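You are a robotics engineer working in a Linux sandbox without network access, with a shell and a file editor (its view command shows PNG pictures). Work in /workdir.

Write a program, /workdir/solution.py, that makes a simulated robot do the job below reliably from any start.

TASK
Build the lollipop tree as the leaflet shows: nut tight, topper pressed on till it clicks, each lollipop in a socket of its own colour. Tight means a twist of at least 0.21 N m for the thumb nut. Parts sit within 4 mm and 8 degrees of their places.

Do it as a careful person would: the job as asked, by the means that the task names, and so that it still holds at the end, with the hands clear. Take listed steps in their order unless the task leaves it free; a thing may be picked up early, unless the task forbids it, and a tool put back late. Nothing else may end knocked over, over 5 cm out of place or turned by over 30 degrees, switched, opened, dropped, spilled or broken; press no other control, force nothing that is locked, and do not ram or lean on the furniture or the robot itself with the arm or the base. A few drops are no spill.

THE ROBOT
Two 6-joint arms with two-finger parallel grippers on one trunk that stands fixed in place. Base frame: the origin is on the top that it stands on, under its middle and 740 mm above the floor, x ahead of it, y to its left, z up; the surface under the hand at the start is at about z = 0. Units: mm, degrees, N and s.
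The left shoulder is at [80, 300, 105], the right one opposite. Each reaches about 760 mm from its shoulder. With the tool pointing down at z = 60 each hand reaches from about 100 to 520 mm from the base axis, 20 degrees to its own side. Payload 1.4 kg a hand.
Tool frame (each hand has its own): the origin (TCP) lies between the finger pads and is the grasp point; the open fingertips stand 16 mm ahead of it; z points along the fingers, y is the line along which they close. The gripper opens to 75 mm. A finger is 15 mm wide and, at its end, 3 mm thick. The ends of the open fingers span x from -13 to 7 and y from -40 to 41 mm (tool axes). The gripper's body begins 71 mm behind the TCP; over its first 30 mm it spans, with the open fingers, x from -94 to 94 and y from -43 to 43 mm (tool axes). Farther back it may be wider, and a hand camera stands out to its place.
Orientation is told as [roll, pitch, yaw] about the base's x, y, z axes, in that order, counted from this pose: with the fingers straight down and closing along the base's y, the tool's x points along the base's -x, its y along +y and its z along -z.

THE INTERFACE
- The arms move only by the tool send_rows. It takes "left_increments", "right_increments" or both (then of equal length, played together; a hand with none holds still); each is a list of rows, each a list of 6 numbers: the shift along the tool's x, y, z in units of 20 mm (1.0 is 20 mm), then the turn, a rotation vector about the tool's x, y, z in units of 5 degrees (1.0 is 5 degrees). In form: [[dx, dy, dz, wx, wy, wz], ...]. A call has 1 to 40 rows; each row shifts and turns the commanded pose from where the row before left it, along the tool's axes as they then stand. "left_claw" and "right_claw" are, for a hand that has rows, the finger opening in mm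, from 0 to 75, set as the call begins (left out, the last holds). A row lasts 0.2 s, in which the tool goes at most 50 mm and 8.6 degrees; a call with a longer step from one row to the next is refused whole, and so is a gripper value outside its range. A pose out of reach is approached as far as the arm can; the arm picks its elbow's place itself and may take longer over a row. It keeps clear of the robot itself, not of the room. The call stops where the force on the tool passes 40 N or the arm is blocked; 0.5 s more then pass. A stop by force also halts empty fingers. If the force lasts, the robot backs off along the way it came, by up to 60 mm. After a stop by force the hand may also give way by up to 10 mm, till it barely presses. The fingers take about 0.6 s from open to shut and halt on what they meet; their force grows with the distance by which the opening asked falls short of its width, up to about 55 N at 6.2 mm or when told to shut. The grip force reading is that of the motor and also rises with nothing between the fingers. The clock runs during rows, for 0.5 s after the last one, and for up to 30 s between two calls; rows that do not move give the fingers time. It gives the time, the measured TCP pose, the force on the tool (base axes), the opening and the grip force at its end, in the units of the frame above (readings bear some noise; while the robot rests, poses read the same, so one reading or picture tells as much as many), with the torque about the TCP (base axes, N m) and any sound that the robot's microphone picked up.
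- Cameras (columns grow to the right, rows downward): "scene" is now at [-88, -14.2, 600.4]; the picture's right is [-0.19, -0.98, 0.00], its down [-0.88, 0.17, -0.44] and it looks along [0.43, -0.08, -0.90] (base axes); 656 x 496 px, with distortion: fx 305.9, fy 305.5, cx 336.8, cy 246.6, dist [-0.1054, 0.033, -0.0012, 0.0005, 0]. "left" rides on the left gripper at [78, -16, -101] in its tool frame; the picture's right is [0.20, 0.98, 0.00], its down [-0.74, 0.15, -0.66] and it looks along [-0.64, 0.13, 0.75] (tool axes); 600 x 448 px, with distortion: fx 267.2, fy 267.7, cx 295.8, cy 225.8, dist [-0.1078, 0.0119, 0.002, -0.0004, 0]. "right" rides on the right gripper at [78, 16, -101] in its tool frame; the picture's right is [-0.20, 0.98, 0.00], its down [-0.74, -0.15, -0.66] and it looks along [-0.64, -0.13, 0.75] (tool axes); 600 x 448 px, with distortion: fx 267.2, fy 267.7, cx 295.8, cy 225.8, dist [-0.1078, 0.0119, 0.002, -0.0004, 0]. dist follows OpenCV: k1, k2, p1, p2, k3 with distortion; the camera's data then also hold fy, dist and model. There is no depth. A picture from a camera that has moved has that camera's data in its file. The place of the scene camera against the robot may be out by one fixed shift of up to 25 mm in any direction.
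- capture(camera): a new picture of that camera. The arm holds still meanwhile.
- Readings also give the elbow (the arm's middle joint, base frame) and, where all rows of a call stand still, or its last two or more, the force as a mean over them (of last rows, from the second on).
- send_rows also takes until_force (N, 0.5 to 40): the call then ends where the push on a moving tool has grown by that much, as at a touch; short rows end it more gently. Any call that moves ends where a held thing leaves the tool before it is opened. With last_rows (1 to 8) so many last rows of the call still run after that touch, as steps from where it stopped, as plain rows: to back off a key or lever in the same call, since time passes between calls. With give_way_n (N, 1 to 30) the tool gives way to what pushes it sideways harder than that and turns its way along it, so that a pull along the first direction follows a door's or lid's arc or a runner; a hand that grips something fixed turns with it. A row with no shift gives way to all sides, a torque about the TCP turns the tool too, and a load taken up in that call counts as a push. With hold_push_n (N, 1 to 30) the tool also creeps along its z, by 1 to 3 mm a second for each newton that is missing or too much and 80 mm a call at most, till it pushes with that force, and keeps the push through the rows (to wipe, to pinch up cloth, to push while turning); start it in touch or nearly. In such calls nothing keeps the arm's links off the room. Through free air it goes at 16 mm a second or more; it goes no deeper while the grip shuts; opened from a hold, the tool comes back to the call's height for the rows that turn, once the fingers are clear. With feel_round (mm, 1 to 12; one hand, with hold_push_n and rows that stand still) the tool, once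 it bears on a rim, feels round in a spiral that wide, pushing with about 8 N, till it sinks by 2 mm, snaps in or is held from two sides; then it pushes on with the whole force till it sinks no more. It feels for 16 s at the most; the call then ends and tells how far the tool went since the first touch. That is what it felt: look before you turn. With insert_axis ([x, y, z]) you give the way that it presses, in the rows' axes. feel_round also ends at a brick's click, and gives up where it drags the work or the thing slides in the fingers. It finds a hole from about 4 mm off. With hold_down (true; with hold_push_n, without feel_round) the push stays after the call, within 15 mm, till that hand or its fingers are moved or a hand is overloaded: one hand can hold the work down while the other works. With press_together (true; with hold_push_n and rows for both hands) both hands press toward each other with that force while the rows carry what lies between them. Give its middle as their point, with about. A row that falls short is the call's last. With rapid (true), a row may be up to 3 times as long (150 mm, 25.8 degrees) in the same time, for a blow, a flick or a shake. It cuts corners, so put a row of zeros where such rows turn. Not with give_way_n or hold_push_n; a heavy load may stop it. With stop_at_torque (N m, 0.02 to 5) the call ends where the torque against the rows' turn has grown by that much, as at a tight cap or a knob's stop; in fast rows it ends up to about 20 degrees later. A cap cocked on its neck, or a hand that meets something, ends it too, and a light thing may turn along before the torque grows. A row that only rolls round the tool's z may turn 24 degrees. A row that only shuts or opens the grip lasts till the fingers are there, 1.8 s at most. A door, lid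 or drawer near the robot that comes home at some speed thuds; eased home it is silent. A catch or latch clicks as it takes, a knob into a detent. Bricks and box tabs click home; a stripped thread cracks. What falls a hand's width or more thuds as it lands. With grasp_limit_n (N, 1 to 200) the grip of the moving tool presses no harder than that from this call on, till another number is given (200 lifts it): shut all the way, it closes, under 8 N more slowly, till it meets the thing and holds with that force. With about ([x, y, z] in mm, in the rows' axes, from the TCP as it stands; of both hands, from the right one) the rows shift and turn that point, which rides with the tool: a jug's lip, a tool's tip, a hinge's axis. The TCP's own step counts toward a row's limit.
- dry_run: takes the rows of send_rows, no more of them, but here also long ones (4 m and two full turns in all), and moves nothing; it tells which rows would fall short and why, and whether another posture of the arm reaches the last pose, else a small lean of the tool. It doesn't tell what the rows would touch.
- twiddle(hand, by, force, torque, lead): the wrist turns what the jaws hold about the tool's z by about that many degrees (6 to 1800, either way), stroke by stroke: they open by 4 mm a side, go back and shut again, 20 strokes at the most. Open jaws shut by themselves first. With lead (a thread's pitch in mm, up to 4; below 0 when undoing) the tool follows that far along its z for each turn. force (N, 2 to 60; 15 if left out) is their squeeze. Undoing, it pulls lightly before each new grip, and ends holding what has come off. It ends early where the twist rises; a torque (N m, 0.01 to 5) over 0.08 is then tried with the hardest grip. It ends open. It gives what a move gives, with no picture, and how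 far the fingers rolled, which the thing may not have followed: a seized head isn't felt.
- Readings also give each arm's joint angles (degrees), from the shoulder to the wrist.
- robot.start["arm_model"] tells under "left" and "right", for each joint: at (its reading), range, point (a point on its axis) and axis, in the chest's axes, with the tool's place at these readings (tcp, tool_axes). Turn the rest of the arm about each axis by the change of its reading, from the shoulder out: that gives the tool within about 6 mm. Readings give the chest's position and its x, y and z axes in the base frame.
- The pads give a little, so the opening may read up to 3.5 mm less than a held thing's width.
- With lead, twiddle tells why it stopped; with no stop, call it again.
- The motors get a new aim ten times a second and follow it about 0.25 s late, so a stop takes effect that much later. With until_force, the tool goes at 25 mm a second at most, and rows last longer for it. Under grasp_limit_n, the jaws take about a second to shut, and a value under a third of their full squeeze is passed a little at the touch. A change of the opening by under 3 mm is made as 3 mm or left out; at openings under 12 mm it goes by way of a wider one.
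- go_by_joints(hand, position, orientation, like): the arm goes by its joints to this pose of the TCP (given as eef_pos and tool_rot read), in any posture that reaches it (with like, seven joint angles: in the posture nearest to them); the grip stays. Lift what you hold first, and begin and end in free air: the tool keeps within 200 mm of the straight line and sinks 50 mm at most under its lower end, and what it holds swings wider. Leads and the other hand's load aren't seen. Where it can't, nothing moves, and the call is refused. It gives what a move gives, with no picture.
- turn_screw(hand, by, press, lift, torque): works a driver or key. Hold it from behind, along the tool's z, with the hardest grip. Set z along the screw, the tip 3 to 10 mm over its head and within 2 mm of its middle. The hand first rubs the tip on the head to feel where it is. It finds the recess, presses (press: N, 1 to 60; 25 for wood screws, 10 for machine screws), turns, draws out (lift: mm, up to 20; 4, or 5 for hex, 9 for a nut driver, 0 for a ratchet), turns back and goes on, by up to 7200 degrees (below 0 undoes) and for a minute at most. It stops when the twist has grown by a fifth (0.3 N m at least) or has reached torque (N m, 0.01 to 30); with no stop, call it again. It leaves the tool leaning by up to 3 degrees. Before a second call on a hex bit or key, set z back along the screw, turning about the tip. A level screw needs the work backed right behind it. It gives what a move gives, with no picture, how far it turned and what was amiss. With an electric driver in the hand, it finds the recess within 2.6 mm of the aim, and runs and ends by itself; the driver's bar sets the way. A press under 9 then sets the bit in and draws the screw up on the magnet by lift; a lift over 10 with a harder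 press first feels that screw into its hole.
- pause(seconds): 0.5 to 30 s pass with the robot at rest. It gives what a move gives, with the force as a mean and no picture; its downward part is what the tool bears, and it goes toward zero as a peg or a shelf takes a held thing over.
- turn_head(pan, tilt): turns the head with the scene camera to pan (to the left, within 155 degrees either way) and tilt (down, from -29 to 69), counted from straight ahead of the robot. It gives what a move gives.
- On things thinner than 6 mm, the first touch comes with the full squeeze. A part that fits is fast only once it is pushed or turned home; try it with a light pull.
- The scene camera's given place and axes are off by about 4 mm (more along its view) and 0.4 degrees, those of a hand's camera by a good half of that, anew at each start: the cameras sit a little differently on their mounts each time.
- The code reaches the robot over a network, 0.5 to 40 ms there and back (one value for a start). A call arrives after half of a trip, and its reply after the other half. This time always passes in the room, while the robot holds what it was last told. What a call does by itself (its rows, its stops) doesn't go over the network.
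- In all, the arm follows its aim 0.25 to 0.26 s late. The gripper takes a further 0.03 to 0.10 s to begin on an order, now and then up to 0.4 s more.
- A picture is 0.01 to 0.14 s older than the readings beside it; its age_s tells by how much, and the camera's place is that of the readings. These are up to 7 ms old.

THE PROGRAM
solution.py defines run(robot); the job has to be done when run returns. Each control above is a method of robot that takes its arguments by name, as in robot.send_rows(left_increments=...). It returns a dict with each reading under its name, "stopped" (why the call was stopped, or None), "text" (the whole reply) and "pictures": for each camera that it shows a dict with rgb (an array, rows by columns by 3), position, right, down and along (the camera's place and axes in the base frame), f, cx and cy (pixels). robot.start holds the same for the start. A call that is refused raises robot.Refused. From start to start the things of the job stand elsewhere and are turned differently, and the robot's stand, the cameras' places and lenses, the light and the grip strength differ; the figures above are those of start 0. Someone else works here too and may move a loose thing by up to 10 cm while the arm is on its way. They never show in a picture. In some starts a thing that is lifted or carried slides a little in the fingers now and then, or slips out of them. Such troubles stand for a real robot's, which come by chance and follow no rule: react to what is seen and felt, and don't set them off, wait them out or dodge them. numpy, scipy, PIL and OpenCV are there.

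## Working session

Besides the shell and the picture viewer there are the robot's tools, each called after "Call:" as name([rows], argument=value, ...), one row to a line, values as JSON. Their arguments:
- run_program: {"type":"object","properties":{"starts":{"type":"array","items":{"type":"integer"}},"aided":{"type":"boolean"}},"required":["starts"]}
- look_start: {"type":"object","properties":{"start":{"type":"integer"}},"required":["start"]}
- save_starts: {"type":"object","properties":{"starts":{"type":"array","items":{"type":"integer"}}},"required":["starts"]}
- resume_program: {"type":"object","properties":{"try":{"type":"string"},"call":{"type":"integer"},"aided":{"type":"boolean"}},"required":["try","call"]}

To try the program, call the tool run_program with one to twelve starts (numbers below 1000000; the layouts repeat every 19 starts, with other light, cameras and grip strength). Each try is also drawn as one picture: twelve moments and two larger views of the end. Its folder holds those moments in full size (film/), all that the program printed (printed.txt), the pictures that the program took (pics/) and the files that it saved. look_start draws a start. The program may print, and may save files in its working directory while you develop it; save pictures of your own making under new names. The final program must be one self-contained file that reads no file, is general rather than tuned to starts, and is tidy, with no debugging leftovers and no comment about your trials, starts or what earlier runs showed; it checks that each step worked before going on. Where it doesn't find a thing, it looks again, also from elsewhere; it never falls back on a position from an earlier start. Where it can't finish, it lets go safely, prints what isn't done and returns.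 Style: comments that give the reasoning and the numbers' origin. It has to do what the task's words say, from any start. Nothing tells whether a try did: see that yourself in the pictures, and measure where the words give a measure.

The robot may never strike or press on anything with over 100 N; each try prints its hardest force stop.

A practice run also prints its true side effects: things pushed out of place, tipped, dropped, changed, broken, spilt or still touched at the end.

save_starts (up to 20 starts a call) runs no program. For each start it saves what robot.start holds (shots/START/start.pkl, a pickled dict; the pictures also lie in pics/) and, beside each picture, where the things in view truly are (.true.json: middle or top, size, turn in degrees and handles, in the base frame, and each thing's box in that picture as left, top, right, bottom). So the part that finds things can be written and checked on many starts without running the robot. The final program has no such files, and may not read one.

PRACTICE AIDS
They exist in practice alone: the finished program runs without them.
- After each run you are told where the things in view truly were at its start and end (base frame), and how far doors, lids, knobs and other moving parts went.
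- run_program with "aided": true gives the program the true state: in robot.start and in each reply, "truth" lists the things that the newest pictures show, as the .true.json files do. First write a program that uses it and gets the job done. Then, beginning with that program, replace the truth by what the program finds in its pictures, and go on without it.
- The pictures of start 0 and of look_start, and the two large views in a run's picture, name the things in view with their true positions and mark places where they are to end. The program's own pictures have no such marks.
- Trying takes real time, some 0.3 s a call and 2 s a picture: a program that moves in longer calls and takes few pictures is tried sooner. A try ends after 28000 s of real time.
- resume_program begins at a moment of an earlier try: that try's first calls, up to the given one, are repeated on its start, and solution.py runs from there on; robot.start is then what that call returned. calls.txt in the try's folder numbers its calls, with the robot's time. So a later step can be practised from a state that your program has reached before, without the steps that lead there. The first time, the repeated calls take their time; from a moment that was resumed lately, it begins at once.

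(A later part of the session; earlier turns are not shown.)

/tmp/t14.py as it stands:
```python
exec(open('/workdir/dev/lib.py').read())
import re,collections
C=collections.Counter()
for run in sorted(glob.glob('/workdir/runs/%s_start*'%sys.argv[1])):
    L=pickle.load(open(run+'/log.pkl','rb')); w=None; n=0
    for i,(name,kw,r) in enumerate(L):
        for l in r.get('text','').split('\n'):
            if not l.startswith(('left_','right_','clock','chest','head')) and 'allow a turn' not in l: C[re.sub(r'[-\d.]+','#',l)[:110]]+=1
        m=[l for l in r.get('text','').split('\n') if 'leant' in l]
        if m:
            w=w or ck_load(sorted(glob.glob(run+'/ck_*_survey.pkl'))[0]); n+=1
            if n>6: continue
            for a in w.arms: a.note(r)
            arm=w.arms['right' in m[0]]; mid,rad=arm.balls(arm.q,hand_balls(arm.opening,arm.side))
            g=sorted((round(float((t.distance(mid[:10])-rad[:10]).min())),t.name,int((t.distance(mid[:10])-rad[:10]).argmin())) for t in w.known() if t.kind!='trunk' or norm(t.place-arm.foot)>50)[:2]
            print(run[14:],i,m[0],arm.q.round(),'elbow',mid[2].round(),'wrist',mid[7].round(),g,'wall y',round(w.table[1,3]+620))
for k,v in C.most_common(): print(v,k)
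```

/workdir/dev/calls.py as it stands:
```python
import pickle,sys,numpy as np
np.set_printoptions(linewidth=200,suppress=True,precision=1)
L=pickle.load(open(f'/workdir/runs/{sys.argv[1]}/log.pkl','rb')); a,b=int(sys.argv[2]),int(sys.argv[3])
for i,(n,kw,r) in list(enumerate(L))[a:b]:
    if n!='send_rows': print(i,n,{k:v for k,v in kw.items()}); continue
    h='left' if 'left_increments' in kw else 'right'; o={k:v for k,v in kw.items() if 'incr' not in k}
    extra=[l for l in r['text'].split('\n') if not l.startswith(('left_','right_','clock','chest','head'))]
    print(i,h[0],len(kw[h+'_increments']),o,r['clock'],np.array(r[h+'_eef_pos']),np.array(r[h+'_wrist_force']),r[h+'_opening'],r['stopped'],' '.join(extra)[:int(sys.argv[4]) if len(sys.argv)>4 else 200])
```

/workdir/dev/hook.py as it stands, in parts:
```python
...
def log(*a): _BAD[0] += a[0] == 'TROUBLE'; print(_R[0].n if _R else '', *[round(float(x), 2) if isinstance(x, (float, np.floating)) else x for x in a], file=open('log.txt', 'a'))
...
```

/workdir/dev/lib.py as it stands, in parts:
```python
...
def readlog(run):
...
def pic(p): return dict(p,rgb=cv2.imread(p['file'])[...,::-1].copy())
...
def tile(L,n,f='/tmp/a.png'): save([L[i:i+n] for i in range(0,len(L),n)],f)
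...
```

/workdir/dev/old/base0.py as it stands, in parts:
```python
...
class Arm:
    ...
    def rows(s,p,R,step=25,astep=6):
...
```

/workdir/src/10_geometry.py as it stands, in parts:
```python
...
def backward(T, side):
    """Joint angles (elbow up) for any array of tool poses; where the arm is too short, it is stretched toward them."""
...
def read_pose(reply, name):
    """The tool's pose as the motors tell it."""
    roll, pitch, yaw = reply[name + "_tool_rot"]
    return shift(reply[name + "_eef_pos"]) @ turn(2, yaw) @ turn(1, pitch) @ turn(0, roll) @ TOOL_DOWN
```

```bash
cd /workdir && sed -i "s/        if m:/        if m and glob.glob(run+'\/ck_*_survey.pkl'):/" /tmp/t14.py && python /tmp/t14.py 050; python dev/calls.py 050_start20 160 200 300 | cut -c1-420; sed -n 1,60p runs/050_start20/log.txt | cut -c1-200
```

```text
3197 taken
11 heard: snap
4 right hand out of reach, approached as far as the arm can: row # (row #: the arm would meet the robot's body; 
4 the left forearm leant on something, up to # N
3 left hand out of reach, approached as far as the arm can: row # (row #: the arm would meet the robot's body; s
1 right hand out of reach, approached as far as the arm can: row # (row #: joint # at its end (# is at the shoul
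1 left hand out of reach, approached as far as the arm can: row # (row #: joint # at its end (# is at the should
160 r 9 {} 324.6 [ 311.4 -177.9  126.4] [0.  0.2 0. ] 26.9 None right joints allow a turn about the tool's z of: [240.0, 0.0]
161 r 2 {} 325.5 [ 311.7 -178.9  126.5] [-0.7  0.5 -1.4] 26.9 None right joints allow a turn about the tool's z of: [240.0, 0.0]
162 r 2 {'right_claw': 37.0} 326.4 [ 312.1 -178.3  127. ] [-0.1  0.2 -0.5] 37.1 None right joints allow a turn about the tool's z of: [240.0, 0.0]
163 r 6 {} 328.1 [ 312.3 -178.2  184.1] [-0.5 -0.5 -0.5] 37.1 None right joints allow a turn about the tool's z of: [240.0, 0.0]
164 capture {'camera': 'right'}
165 r 2 {'right_claw': 51.8} 345.6 [ 312.5 -178.2  184.4] [-0.1 -0.5 -1. ] 52.0 None right joints allow a turn about the tool's z of: [240.0, 0.0]
166 r 40 {} 354.1 [ 286.2 -422.7  167.2] [ 0.  -1.4 -0.5] 52.0 None right joints allow a turn about the tool's z of: [70.0, -180.0]
167 r 13 {} 357.2 [ 127.8 -206.1   82.7] [-0.9 -0.8  0.3] 52.0 None right joints allow a turn about the tool's z of: [10.0, -80.0]
168 capture {'camera': 'right'}
169 r 6 {} 358.2 [ 126.7 -206.8   74.8] [ 0.7 -0.3 -0.4] 52.0 None right hand out of reach, approached as far as the arm can: row 2 (row 2: the arm would meet the robot's body; short by 11.0 mm and 0.0 degrees) right joints allow a turn about the tool's z of: [10.0, -70.0]
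170 r 2 {} 359.1 [ 124.3 -205.8   81.6] [-0.6  0.1 -2.1] 52.0 None right joints allow a turn about the tool's z of: [10.0, -80.0]
171 r 17 {} 363.1 [ 316.9 -297.6  403.9] [ 0.   0.5 -1.5] 52.0 None right joints allow a turn about the tool's z of: [120.0, -120.0]
172 l 19 {} 367.7 [338.4 -85.3 184.3] [-0.1  0.3  0.8] 75.1 None left joints allow a turn about the tool's z of: [230.0, -10.0]
173 capture {'camera': 'left'}
174 l 17 {} 371.6 [ 209.2 -192.7  162.5] [-0.7  1.7 -0.6] 75.1 None left joints allow a turn about the tool's z of: [220.0, -20.0]
175 capture {'camera': 'left'}
176 l 20 {} 376.2 [317.7 297.1 408.3] [-0.3  0.5  0.1] 75.1 None left joints allow a turn about the tool's z of: [120.0, -120.0]
177 r 13 {} 379.5 [ 372.4 -234.9  181. ] [-0.5  0.8 -0.7] 52.0 None right joints allow a turn about the tool's z of: [160.0, -80.0]
178 capture {'camera': 'right'}
179 r 21 {} 384.3 [ 426.2 -241.7  104.3] [0.  0.1 0. ] 52.0 None right joints allow a turn about the tool's z of: [40.0, -200.0]
180 capture {'camera': 'right'}
181 r 2 {'right_claw': 38.8} 402.9 [ 426.4 -241.9  104.2] [-0.3  0.1  0. ] 38.8 None right joints allow a turn about the tool's z of: [40.0, -200.0]
182 r 40 {} 411.5 [ 127.5 -208.2   84.8] [ 1.2 -0.7  0.8] 38.8 None right joints allow a turn about the tool's z of: [100.0, 0.0]
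183 r 3 {} 412.6 [ 124.9 -209.1   80.8] [ 0.  -0.1  0.7] 38.8 None right joints allow a turn about the tool's z of: [90.0, 0.0]
184 capture {'camera': 'right'}
185 r 6 {} 413.6 [ 124.  -209.7   71.3] [ 0.1 -0.8  1.2] 38.8 None right hand out of reach, approached as far as the arm can: row 2 (row 2: the arm would meet the robot's body; short by 12.0 mm and 0.0 degrees) right joints allow a turn about the tool's z of: [80.0, 0.0]
186 r 2 {} 414.5 [ 124.  -210.7   79.2] [-0.3  0.  -1.1] 38.8 None right joints allow a turn about the tool's z of: [90.0, 0.0]
187 r 26 {} 420.3 [ 317.6 -296.8  407. ] [-0.4  0.1 -0.6] 38.8 None right joints allow a turn about the tool's z of: [120.0, -120.0]
188 l 16 {} 424.2 [322.4 -83.2 205.5] [-0.8  0.8 -0.1] 75.1 None left joints allow a turn about the tool's z of: [210.0, -20.0]
189 capture {'camera': 'left'}
190 l 10 {} 426.8 [ 328.5 -243.6  233.2] [ 0.3  1.8 -0.4] 75.1 None left joints allow a turn about the tool's z of: [60.0, -40.0]
191 capture {'camera': 'left'}
192 l 21 {} 431.6 [316.4 299.  408. ] [1.5 0.  0.9] 75.1 None left joints allow a turn about the tool's z of: [120.0, -120.0]
193 r 20 {} 436.3 [ 397.3 -187.6  192.2] [0.5 0.2 0.5] 38.8 None right joints allow a turn about the tool's z of: [230.0, -10.0]
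194 capture {'camera': 'right'}
195 r 40 {} 444.9 [ 416.  -117.4  108.3] [3.1 1.  0.2] 38.8 None right joints allow a turn about the tool's z of: [30.0, -210.0]
196 r 5 {} 446.5 [ 405.9 -163.7  109.5] [ 0.2  0.6 -1. ] 38.8 None right joints allow a turn about the tool's z of: [20.0, -220.0]
197 capture {'camera': 'right'}
198 r 2 {'right_claw': 51.8} 466.2 [ 406.2 -163.6  109.6] [0.6 0.2 0. ] 52.0 None right joints allow a turn about the tool's z of: [20.0, -220.0]
199 r 27 {} 472.2 [ 121.1 -205.8   83.5] [0.2 0.9 0.1] 52.0 None right joints allow a turn about the tool's z of: [10.0, -20.0]
61 ck_61_survey.pkl clock 108 real 623
70 post [ 308.  -175.6    0.1] 90.84 [ 2.  -0.3  2.4 -0.9]
73 seen short sleeve 0.83 [-0.7 -0.2  0.1]
76 shut True 0 [0. 0. 1.] 27.9 [-0.3  0.4  1.2 -0.   0.2  0. ] [-0.1 -1.6  0.2]
77 bring short sleeve right 15.38 0.0 153.84
82 held 0.26 [-1.3  0.9 -1. ] [1.1 2.7 0.5] 27.9
82 guide 116 0.87 [ 0.4 -1.1 -0.1]
84 lower 119.4 0 [-0.1 -0.8 -0.5 -0.3 -0.1 -0.2] [0.2 1.3 0.4]
85 lower 80.9 0 [ 0.5  0.   2.   0.2 -0.3 -0.3] [ 0.6 -1.1  0.9]
86 lower 0.0 0 [ 0.  -0.2  0.7  0.4 -0.3 -0.3] [ 0.6 -1.   1. ]
90 ck_90_shortsleeve.pkl clock 194 real 709
93 seen large tier 0.8 [-0.9  0.8  0. ]
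99 shut True 0 [0. 0. 1.] 27.2 [-0.6 -0.8  0.7  0.2  0.1  0.1] [ 0.2  0.1 -0.1]
100 bring large tier right 15.6 0.0 159.91
105 held 0.65 [-1.3 -0.2 -1. ] [0.1 0.  0.2] 27.2
105 guide 95 0.39 [ 0.8 -1.9 -0.1]
110 lower 97.4 0 [-0.4 -0.9 -0.3 -0.3  0.2  0. ] [-0.5  1.1 -1.2]
111 lower 58.9 0 [-1.2 -0.8  1.7 -0.4  0.1  0.1] [-0.3  0.2 -0.8]
112 lower 0.0 0 [-1.3 -0.8  1.7 -0.2  0.   0.2] [-0.8  1.  -1.2]
116 sits large tier 191 0.95 [-2.2 -0.9  0.5  0.2 -0.1  0.5]
116 ck_116_largetier.pkl clock 242 real 784
119 seen long sleeve 0.96 [-2.   0.2 -0. ]
125 shut True 0 [0. 0. 1.] 27.2 [ 0.8 -0.6  2.2  0.3  0.  -0.1] [ 0.5  0.  -0.4]
126 bring long sleeve right 20.0 0.0 150.04
131 held 0.92 [-0.1  0.4  2.9] [-0.5  4.4 -0. ] 27.2
131 guide 313 0.98 [ 0.1 -1.4  0.6]
135 lower 81.9 0 [ 1.1 -1.6  0.9 -0.  -0.1  0.2] [ 0.5  0.  -0.3]
136 lower 43.4 0 [-0.8 -0.5  1.4  0.   0.1 -0.1] [2.1 0.  0.8]
137 lower 0.0 0 [ 1.9 -0.   2.2  0.3 -0.4 -0.2] [-1.   0.1  0.7]
141 sits long sleeve 42 0.93 [ 2.4  0.2 -4.4  0.2 -0.2 -0.8]
141 ck_141_longsleeve.pkl clock 284 real 848
144 seen small tier 0.67 [ 1.2 -0.7  0. ]
149 shut True 0 [0. 0. 1.] 26.9 [-0.9  0.   0.5 -0.3 -0.1  0. ] [ 0.5 -0.6  0. ]
150 bring small tier right 15.66 0.0 168.13
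155 held 0.64 [ 0.2  0.  -1.3] [0.1 0.9 0.1] 26.9
155 guide 278 0.68 [ 1.  -2.2 -0.4]
159 lower 36.4 0 [-0.  -0.1 -0.2 -0.   0.1  0. ] [ 0.   0.4 -0.9]
160 lower 0.0 0 [ 0.8  0.8  1.8  0.1  0.1 -0.1] [0.  0.2 0. ]
164 sits small tier 204 0.79 [ 1.1  0.1  0.9 -0.2 -0.2  0.1]
164 ck_164_smalltier.pkl clock 328 real 918
168 seen nut 0.7 [ 0.9 -0.2 -0. ]
169 TROUBLE the controller keeps the arm from going there [('fit', 2640), ('slip_on', 2414), ('fetch', 2234), ('shift_aside', 2123), ('pick', 2061), ('line', 521)]
180 tree 0.68 [-0.5 -0.6  0.   0.6  0.3  0.3]
180 tier 0.68 [-0.  -0.  -0.   0.5  0.2  0. ]
180 tier 0.71 [-0.2 -0.1  0.  -0.2 -0.1 -0.3]
184 seen nut 0.67 [-1.   0.4  0.1]
185 TROUBLE the controller keeps the arm from going there [('fit', 2640), ('slip_on', 2414), ('fetch', 2234), ('shift_aside', 2123), ('pick', 2061), ('line', 521)]
197 tree 0.61 [-0.1  0.1  0.1 -0.2 -0.1  0.2]
197 tier 0.61 [-0.   0.   0.1 -0.1 -0.  -0. ]
197 tier 0.65 [ 0.4 -0.   0.  -0.  -0.3  0.2]
200 seen nut 0.85 [0.1 0.3 0.1]
204 shut True 0 [0. 0. 1.] 29.6 [ 0.  -0.1  0.1 -0.  -0.3 -0.5] [ 0.1 -0.3  0.7]
212 laid [ 171.  -133.7    0. ] 0.5
215 seen nut 0.96 [ 0.2  0.  -0.1]
221 shut True 0 [0. 0. 1.] 29.6 [-0.4 -0.4 -0.  -0.1  0.2 -0.3] [0.  0.9 0.1]
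222 bring nut right 20.0 0.0 167.83
227 held 0.95 [-0.2 -0.1  0.1] [-0.3  1.1  0.3] 29.6
227 guide 303 0.87 [-0.2 -0.8  0.4]
232 lower 13.4 0 [-0.3  0.1  2.4 -0.1  0.  -0.1] [-0.1  0.5 -0.5]
233 lower 0.0 0 [ 0.2  0.3  0.7  0.2 -0.1 -0.2] [ 0.1 -0.2 -0.5]
```

```bash
cd /workdir && python dev/calls.py 050_start27 61 80 300 | cut -c1-420; python dev/calls.py 050_start27 585 640 300 | cut -c1-330; awk '$1<130 || ($1>580 && $1<660)' runs/050_start27/log.txt | cut -c1-200
```

```text
61 r 15 {} 103.1 [ 317.  -299.6  405.3] [-0.4  0.2  0.3] 75.0 None right joints allow a turn about the tool's z of: [120.0, -120.0]
62 r 2 {'right_claw': 51.2} 134.2 [ 317.  -299.5  405.8] [ 0.4  0.  -0.9] 51.0 None right joints allow a turn about the tool's z of: [120.0, -120.0]
63 r 25 {} 139.8 [457.  -10.3  87.1] [-0.2  0.3  0.2] 51.0 None right joints allow a turn about the tool's z of: [10.0, -20.0]
64 capture {'camera': 'right'}
65 r 6 {} 141.6 [454.1  -7.9  29.9] [-0.2 -0.4  0.7] 51.0 None right joints allow a turn about the tool's z of: [50.0, -20.0]
66 r 4 {} 143.0 [454.   -7.5  21.3] [ 0.9  0.6 -0.5] 51.0 None right joints allow a turn about the tool's z of: [60.0, -20.0]
67 r 2 {'right_claw': 0.0} 144.1 [454.1  -8.2  20.7] [-0.1  0.5  1. ] 25.2 None right joints allow a turn about the tool's z of: [60.0, -20.0]
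68 r 9 {} 146.4 [453.7  -7.5  83.4] [ 0.  -1.7 -0.9] 25.2 None right joints allow a turn about the tool's z of: [10.0, -20.0]
69 r 32 {} 153.5 [ 152.4 -132.1   83.1] [0.3 0.5 0. ] 25.2 None right joints allow a turn about the tool's z of: [250.0, -10.0]
70 r 8 {} 155.4 [ 151.  -132.    30.7] [ 0.5 -0.6  0.8] 25.2 None right hand out of reach, approached as far as the arm can: row 7 (row 7: the arm would meet the robot's body; short by 3.0 mm and 0.0 degrees) right joints allow a turn about the tool's z of: [250.0, -10.0]
71 r 4 {} 156.2 [ 151.  -132.1   30.7] [0.6 0.3 0. ] 25.2 None right hand out of reach, approached as far as the arm can: row 1 (row 1: the arm would meet the robot's body; short by 3.0 mm and 0.0 degrees) right joints allow a turn about the tool's z of: [250.0, -10.0]
72 r 8 {} 158.3 [ 150.2 -132.3   79.3] [-0.3 -1.4 -0.3] 25.2 None right joints allow a turn about the tool's z of: [250.0, -10.0]
73 r 40 {} 166.9 [ 212.8 -115.   128.5] [-2.  -1.6 -0.9] 24.9 None right joints allow a turn about the tool's z of: [110.0, -140.0]
74 r 31 {} 173.7 [99.3 48.9 88.7] [ 0.7 -0.3  1. ] 24.9 None right joints allow a turn about the tool's z of: [70.0, -170.0]
75 r 8 {} 175.8 [99.  49.5 33.6] [0.2 0.4 0.5] 24.9 None right joints allow a turn about the tool's z of: [70.0, -170.0]
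76 r 4 {} 177.2 [97.8 51.1 25.1] [0.1 0.4 1.7] 24.9 None right joints allow a turn about the tool's z of: [70.0, -170.0]
77 r 2 {} 178.1 [99.4 50.6 25.4] [-0.4  1.5  1.7] 24.9 None right joints allow a turn about the tool's z of: [70.0, -170.0]
78 r 2 {} 179.1 [100.   50.2  25.4] [0.3 1.6 0.6] 24.9 None right joints allow a turn about the tool's z of: [70.0, -170.0]
79 r 2 {} 180.0 [100.   50.1  25.4] [-0.2  1.4  0.9] 24.9 None right joints allow a turn about the tool's z of: [70.0, -170.0]
585 l 34 {} 1124.0 [236.3 151.2  92.1] [ 0.3 -0.1 -0.3] 24.9 None left joints allow a turn about the tool's z of: [20.0, -230.0]
586 l 8 {} 1126.2 [234.4 148.4  36.3] [-0.1 -0.6  0.6] 24.9 None left joints allow a turn about the tool's z of: [20.0, -230.0]
587 l 4 {} 1127.5 [233.9 147.1  27.3] [-0.2  0.2  0.1] 24.9 None left joints allow a turn about the tool's z of: [20.0, -230.0]
588 l 2 {} 1128.5 [233.9 147.2  27.3] [-1.4  0.8  0.6] 24.9 None left joints allow a turn about the tool's z of: [20.0, -230.0]
589 l 2 {'left_claw': 35.2} 1129.6 [233.5 147.3  27.1] [ 0.3 -1.  -0.3] 34.8 None left joints allow a turn about the tool's z of: [20.0, -230.0]
590 l 7 {} 1131.5 [235.6 151.9  88.4] [-0.3 -0.3  0.5] 34.8 None left joints allow a turn about the tool's z of: [20.0, -230.0]
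591 l 2 {'left_claw': 51.2} 1132.9 [235.7 151.8  89.3] [-0.1 -0.1  0. ] 50.7 None left joints allow a turn about the tool's z of: [20.0, -230.0]
592 l 29 {} 1139.2 [238.5 153.7  81.5] [-1.1  0.9 -1.3] 50.7 None left joints allow a turn about the tool's z of: [170.0, -80.0]
593 capture {'camera': 'left'}
594 l 6 {} 1141.0 [237.2 151.6  28.5] [0.1 0.4 0.3] 50.7 None left joints allow a turn about the tool's z of: [170.0, -80.0]
595 l 4 {} 1142.4 [235.6 151.4  19.2] [-1.3  0.8  1.1] 50.7 None left joints allow a turn about the tool's z of: [170.0, -80.0]
596 l 2 {} 1143.3 [236.2 151.1  19. ] [ 2.9 -1.  -0.5] 50.7 None left joints allow a turn about the tool's z of: [170.0, -80.0]
597 l 2 {} 1144.3 [236.7 151.6  18.6] [-0.8  0.1  0.3] 50.7 None left joints allow a turn about the tool's z of: [170.0, -80.0]
598 l 2 {} 1145.2 [237.3 151.3  18.8] [ 0.2 -0.1 -1.1] 50.7 None left joints allow a turn about the tool's z of: [170.0, -80.0]
599 l 2 {'left_claw': 0.0} 1146.3 [237.5 151.2  19. ] [-0.3  0.3 -0.2] 24.6 None left joints allow a turn about the tool's z of: [170.0, -80.0]
600 l 9 {} 1148.7 [238.5 153.1  79.2] [ 0.1  0.9 -1. ] 24.6 None left joints allow a turn about the tool's z of: [170.0, -80.0]
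601 capture {'camera': 'left'}
602 l 40 {} 1157.6 [151.4  32.2 344.5] [1.9 1.  0.8] 24.6 None left joints allow a turn about the tool's z of: [100.0, -130.0]
603 l 15 {} 1161.1 [85.6 75.  97.6] [-0.2  0.1  0.6] 24.6 None left joints allow a turn about the tool's z of: [110.0, -140.0]
604 l 8 {} 1163.3 [82.8 50.8 61.9] [-1.  -1.7  5.6] 24.6 None left joints allow a turn about the tool's z of: [110.0, -140.0]
605 l 10 {} 1165.8 [82.7 70.8 32.3] [-0.6 -1.2  5.7] 24.6 None left joints allow a turn about the tool's z of: [110.0, -140.0]
606 l 3 {} 1167.0 [82.8 72.  32.2] [-0.8 -2.3  3.8] 24.6 None left joints allow a turn about the tool's z of: [110.0, 0.0]
607 l 2 {} 1167.7 [82.8 72.  32.2] [-0.3 -2.8  3.6] 24.6 None left hand out of reach, approached as far as the arm can: row 1 (row 1: the arm would meet the robot's body; short by 3.0 mm and 1.0 degrees) left joints allow a turn about the tool's z of: [110.0, 0.0]
608 l 2 {} 1168.4 [82.8 72.  32.2] [ 0.1 -2.   3. ] 24.6 None left hand out of reach, approached as far as the arm can: row 1 (row 1: the arm would meet the robot's body; short by 3.0 mm and 1.0 degrees) left joints allow a turn about the tool's z of: [110.0, 0.0]
609 l 2 {} 1169.4 [82.8 72.  32.2] [-0.3 -3.   2.7] 24.6 None left joints allow a turn about the tool's z of: [110.0, 0.0]
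610 l 2 {'left_claw': 35.2} 1170.5 [84.9 72.  32.5] [-0.1 -2.3  2.1] 34.5 None left joints allow a turn about the tool's z of: [110.0, 0.0]
611 l 7 {} 1171.3 [84.9 72.  32.5] [ 0.4 -2.   2.9] 34.5 None left hand out of reach, approached as far as the arm can: row 1 (row 1: the arm would meet the robot's body; short by 10.0 mm and 0.0 degrees) left joints allow a turn about the tool's z of: [110.0, 0.0]
612 l 21 {} 1176.4 [252.   37.7 210.3] [-0.7  0.  -1. ] 34.8 None left joints allow a turn about the tool's z of: [40.0, -200.0]
613 capture {'camera': 'left'}
614 l 20 {} 1181.1 [223.8 -17.  172. ] [ 0.6  1.6 -1.1] 34.8 None left joints allow a turn about the tool's z of: [0.0, -240.0]
615 capture {'camera': 'left'}
616 l 34 {} 1188.5 [316.6 301.5 409. ] [-0.6 -0.9 -1.3] 34.8 None left joints allow a turn about the tool's z of: [120.0, -120.0]
617 r 19 {} 1193.2 [406.8  -3.4 151.2] [-0.8 -0.5 -1.3] 48.6 None right joints allow a turn about the tool's z of: [10.0, -30.0]
618 capture {'camera': 'right'}
619 r 19 {} 1197.7 [320.  -86.3 139. ] [ 0.5  0.2 -0.5] 48.6 None right joints allow a turn about the tool's z of: [10.0, -230.0]
620 capture {'camera': 'right'}
621 l 2 {'left_claw': 45.2} 1199.5 [316.6 301.3 409.1] [-0.5 -0.3  1.2] 45.6 None left joints allow a turn about the tool's z of: [120.0, -120.0]
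622 r 26 {} 1205.2 [ 319.9 -300.4  405.2] [ 0.3 -0.1 -0.6] 48.6 None right joints allow a turn about the tool's z of: [120.0, -120.0]
623 l 20 {} 1209.8 [87.8 70.5 91.4] [-0.4  0.2 -0.7] 45.6 None left joints allow a turn about the tool's z of: [110.0, -140.0]
624 capture {'camera': 'left'}
625 l 7 {} 1212.1 [138.9  82.3 136.9] [-0.6 -0.3 -0.2] 45.6 None left joints allow a turn about the tool's z of: [80.0, -160.0]
626 capture {'camera': 'left'}
627 l 40 {} 1220.7 [ 131.6 -143.7  196.7] [0.3 0.1 0.9] 45.6 None left joints allow a turn about the tool's z of: [210.0, -30.0]
628 l 6 {} 1222.4 [  75.3 -127.7  142.2] [0.2 0.4 0.1] 45.6 None left joints allow a turn about the tool's z of: [210.0, -30.0]
629 capture {'camera': 'left'}
630 l 18 {} 1226.7 [ 27.4  95.2 112.9] [ 1.2 -0.4  0.7] 45.6 None left joints allow a turn about the tool's z of: [250.0, 0.0]
631 capture {'camera': 'left'}
632 r 2 {'right_claw': 51.2} 1239.9 [ 318.3 -300.5  406.3] [0.2 0.3 0.6] 51.6 None right joints allow a turn about the tool's z of: [120.0, -120.0]
633 l 17 {} 1243.8 [315.7 300.7 410.1] [ 0.2  0.  -1.1] 45.6 None left joints allow a turn about the tool's z of: [120.0, -120.0]
634 r 27 {} 1249.9 [107.   66.6  90.7] [ 0.4 -5.4 -0.8] 51.6 None right joints allow a turn about the tool's z of: [110.0, -120.0]
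635 capture {'camera': 'right'}
636 r 6 {} 1251.7 [103.   68.   35.3] [-0.1  0.3  0.9] 51.6 None right joints allow a turn about the tool's z of: [110.0, -90.0]
637 r 4 {} 1253.0 [100.5  67.   24. ] [ 0.1 -1.3 -0.2] 51.6 None right joints allow a turn about the tool's z of: [110.0, -90.0]
638 r 2 {} 1254.0 [100.8  66.3  23.2] [ 0.6 -2.3  0. ] 51.6 None right joints allow a turn about the tool's z of: [110.0, -90.0]
639 r 2 {} 1254.9 [101.1  66.2  23.5] [ 0.8 -1.3  0.1] 51.6 None right joints allow a turn about the tool's z of: [110.0, -90.0]
61 ck_61_survey.pkl clock 103 real 648
64 seen yellow lollipop 0.49 [-0.9  0.7  0.1]
67 shut True 0 [0. 0. 1.] 25.2 [ 0.4  0.4  0.4 -0.1  0.1  0.1] [-0.1  0.5  1. ]
71 TROUBLE the controller keeps the arm from going there [('make_room', 2650), ('shift_aside', 2127), ('lay_down', 2107), ('settle', 543), ('line', 521)]
81 laid [91.1 56.7 13.1] 0.5
91 tree 0.76 [-0.  -0.7 -0.2  0.1  0.   0.8]
101 post [306.   25.6  -0. ] 90.12 [3.  3.2 2.5 5.7]
111 post [304.9  25.7  -0. ] 88.47 [ 7.1 10.6  4.8  7.9]
114 seen short sleeve 0.91 [-0.1  0.2  0. ]
114 lost ['small tier']
124 seen short sleeve 0.78 [-0.7 -1.6  0. ]
582 shut True 0 [0. 0. 1.] 24.9 [ 1.3  2.4  0.6 -0.2  0.2  0.2] [1.1 0.3 0.1]
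590 laid [235.6 158.1  13.1] 0.5
593 seen yellow lollipop 0.55 [-1.1 -0.3 -0. ]
599 shut True 0 [0. 0. 1.] 24.6 [-0.1 -0.4  0.4 -0.1 -0.3 -0.2] [-0.3  0.3 -0.2]
601 held 0.48 [-0.7 -0.3  0.7] [ 9.8 54.5 -4.8] 24.6
601 TROUBLE the yellow lollipop sits badly in the fingers [('fit', 2640), ('plant', 2438), ('bring', 2367)]
611 TROUBLE the controller keeps the arm from going there [('recover', 2616), ('free_hands', 2611), ('lay_down', 2110), ('back_out', 557), ('line', 521)]
620 tree 0.64 [-0.2 -1.  -0.4 -0.3 -0.2  0. ]
620 tier 0.66 [-0.  -0.  -0.3 -0.2 -0.2  0. ]
620 tier 0.78 [ 0.2 -0.  -0.5  0.  -0.2 -0.2]
624 seen yellow lollipop 0.0 [ 2.4  1.3 -0. ]
624 lost ['yellow lollipop']
635 seen yellow lollipop 0.76 [-1.7 -0.3 -0.1]
641 shut True 0 [0. 0. 1.] 24.9 [-1.1 -0.1 -0.2  0.  -0.3 -0.1] [ 0.6  1.3 -0.2]
652 laid [193.4 -62.7  13.1] 0.5
655 seen yellow lollipop 0.92 [ 2.9 -3.   0. ]
```

```bash
cd /workdir && cat > /tmp/u2.py <<'EOF'
exec(open('/workdir/dev/lib.py').read())
L=readlog('050_start27')
for i in range(600,613):
    n,kw,r=L[i]
    if n=='send_rows':
        T=read_pose(r,'left'); rows=np.array(kw['left_increments'])*[20,20,20,5,5,5]
        print(i,r['left_joint angles'],backward(T,1).round(),T[:3,2],'sum',rows.sum(0).round(1),r['left_wrist_torque'])
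V=[pic(L[i][2]['pictures']['left'])['rgb'] for i in (593,601,624,626,629,631)]
tile(V,3)
import re
for f in sorted(glob.glob('/workdir/runs/031_*/log.txt')+glob.glob('/workdir/runs/050_*/log.txt')):
    print(f[14:26],[tuple(int(float(x)) for x in re.findall(r'-?[\d.]+',l)[1:3]) for l in open(f) if ' laid ' in l])
EOF
python /tmp/u2.py
```

```text
600 [19.5, 14.6, 0.0, 108.3, 76.8, 71.6, 39.5] [-19.  15. 108.  77.  18. -40.] [-0.41 -0.19 -0.89] sum [ 27.4   0.3 -56.4   0.3   0.    0.3] [-0.01, -0.01, 0.01]
602 [69.5, -45.7, 0.0, 119.4, 23.1, 83.8, -12.5] [-70. -46. 119.  23.   6.  13.] [ 0.25 -0.96 -0.12] sum [-148.6 -230.1 -157.8   35.5  -88.6  108.1] [0.06, 0.01, -0.03]
603 [80.0, -30.5, 0.0, 135.9, 43.2, 82.4, -11.0] [-80. -30. 136.  43.   8.  11.] [-0.04 -0.53 -0.85] sum [237.5 -96.7  83.1  20.3  49.   -2.3] [0.0, 0.0, 0.0]
604 [81.1, -28.6, 0.0, 145.7, 25.5, 81.8, -9.8] [-81. -29. 146.  26.   8.  10.] [-0.05 -0.62 -0.79] sum [27.5 -1.1 47.8  0.1  0.   0.1] [0.21, -0.01, 0.02]
605 [80.4, -26.5, 0.0, 149.3, 25.5, 81.7, -11.0] [-80. -27. 149.  26.   8.  11.] [-0.06 -0.54 -0.84] sum [33.8 -2.9  9.7  0.6  6.3 -0.4] [0.02, 0.12, 0.04]
606 [80.4, -26.7, 0.0, 149.4, 25.8, 81.7, -11.0] [-80. -27. 149.  26.   8.  11.] [-0.06 -0.53 -0.84] sum [ 1.8 -1.5 -3.6 -0.1  0.7 -0.4] [-0.02, 0.05, 0.03]
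607 [80.4, -26.7, 0.0, 149.4, 25.8, 81.7, -11.0] [-80. -27. 149.  26.   8.  11.] [-0.06 -0.53 -0.84] sum [ 0.6 -1.5 -3.  -0.1  0.5 -0.4] [-0.06, 0.04, 0.04]
608 [80.4, -26.7, 0.0, 149.4, 25.8, 81.7, -11.0] [-80. -27. 149.  26.   8.  11.] [-0.06 -0.53 -0.84] sum [ 0.3 -1.3 -2.8 -0.2  0.6 -0.4] [-0.02, 0.07, 0.06]
609 [80.4, -26.7, 0.0, 149.4, 25.8, 81.7, -11.0] [-80. -27. 149.  26.   8.  11.] [-0.06 -0.53 -0.84] sum [ 0. -0.  0.  0.  0. -0.] [-0.02, 0.05, 0.04]
610 [80.4, -26.6, 0.0, 149.2, 25.9, 82.5, -11.0] [-80. -27. 149.  26.   7.  11.] [-0.04 -0.53 -0.85] sum [0. 0. 0. 0. 0. 0.] [-0.03, 0.03, 0.05]
611 [80.4, -26.6, 0.0, 149.2, 25.9, 82.5, -11.0] [-80. -27. 149.  26.   8.  11.] [-0.04 -0.53 -0.85] sum [-31.1  -0.9 -56.5  -0.2   0.5  -0.3] [0.0, 0.04, 0.03]
612 [71.8, -31.0, 0.0, 133.7, 19.3, 111.9, -70.6] [-72. -31. 134.  19. -22.  71.] [ 0.6  -0.63 -0.49] sum [-45.  228.6 -75.5 -35.9   5.8  58.1] [0.0, 0.02, 0.0]
031_start11/ [(400, 69), (220, -403), (453, -223), (479, -453), (470, 158), (153, -476)]
031_start12/ [(438, -324), (513, 150), (480, 260)]
031_start13/ [(120, 2), (350, 379), (429, -350), (182, -75), (413, 395), (316, -96), (440, -366)]
031_start14/ [(179, 6), (474, -459), (238, -3), (381, 18), (163, -500), (196, 145), (484, 212), (206, 3), (470, -509), (119, -498)]
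031_start15/ [(379, -126), (333, -471), (316, -128), (324, 255), (197, -464), (261, 262), (423, -182), (406, 349), (434, 491)]
031_start16/ [(323, -263), (496, -388), (157, 124), (354, -240), (467, -363), (475, -465), (455, 178)]
031_start17/ [(222, 405), (240, -19), (424, 457), (420, 23), (437, 481), (435, 120), (204, -20), (179, 9), (270, -311)]
031_start18/ [(232, 408), (379, -47), (455, -190), (439, 294), (407, 392), (343, -42), (473, -305)]
031_start3/l [(350, -431), (442, 173), (247, -455), (238, -161), (196, -85), (377, 313), (422, 488), (234, -457), (485, -289)]
031_start6/l [(190, -17), (85, 510), (204, 61), (412, 376), (388, 490), (447, -234), (442, -193), (295, 47), (416, 487), (219, 55)]
031_start7/l [(129, -54), (206, -81), (502, -245), (205, 438), (209, -67), (453, -106), (431, 235), (503, -224), (474, -200)]
031_start9/l [(288, 367), (399, -37), (443, 481), (411, 509), (276, -336), (254, 353), (389, 306), (314, -100)]
050_start20/ [(171, -133), (474, -441), (284, 301), (202, -433), (407, -53), (416, 117), (395, -327)]
050_start21/ [(205, -90), (107, 513), (382, -352), (392, 282), (467, -278)]
050_start22/ [(398, -436), (400, 245), (242, -113), (229, -465), (417, 400), (194, -109), (437, 502), (211, -455), (477, -298), (408, -195)]
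050_start23/ []
050_start24/ [(161, 34), (460, -414), (156, 133), (287, -373), (359, -373), (464, 260)]
050_start25/ [(190, -17), (85, 510), (500, -190), (413, 375), (346, 443), (513, -266), (157, -109), (243, 5), (347, 469)]
050_start27/ [(91, 56), (389, -453), (235, 158), (193, -62), (436, -413), (494, 303), (256, -448), (190, -105), (440, -171), (361, 194), (450, 249)]
050_start29/ [(149, -42), (171, 118), (218, -31), (268, 408), (118, 502), (472, 490), (492, -284), (467, -255)]
050_start32/ [(458, -275), (365, 312), (390, -293), (303, -54), (197, -20), (326, 360), (462, -282), (142, 511)]
050_start33/ [(179, 5), (475, -459), (199, 14), (206, 17), (382, 41), (137, -499), (221, 126), (483, 211), (210, 67), (421, -332), (414, -364)]
050_start34/ [(422, -116), (333, -471), (250, 304), (334, -155), (142, -493), (284, 255), (475, -232), (433, 465), (417, 456)]
050_start37/ [(369, -50), (280, 399), (404, 392), (443, 267), (458, -267), (274, 375), (212, -116), (459, -417)]
```

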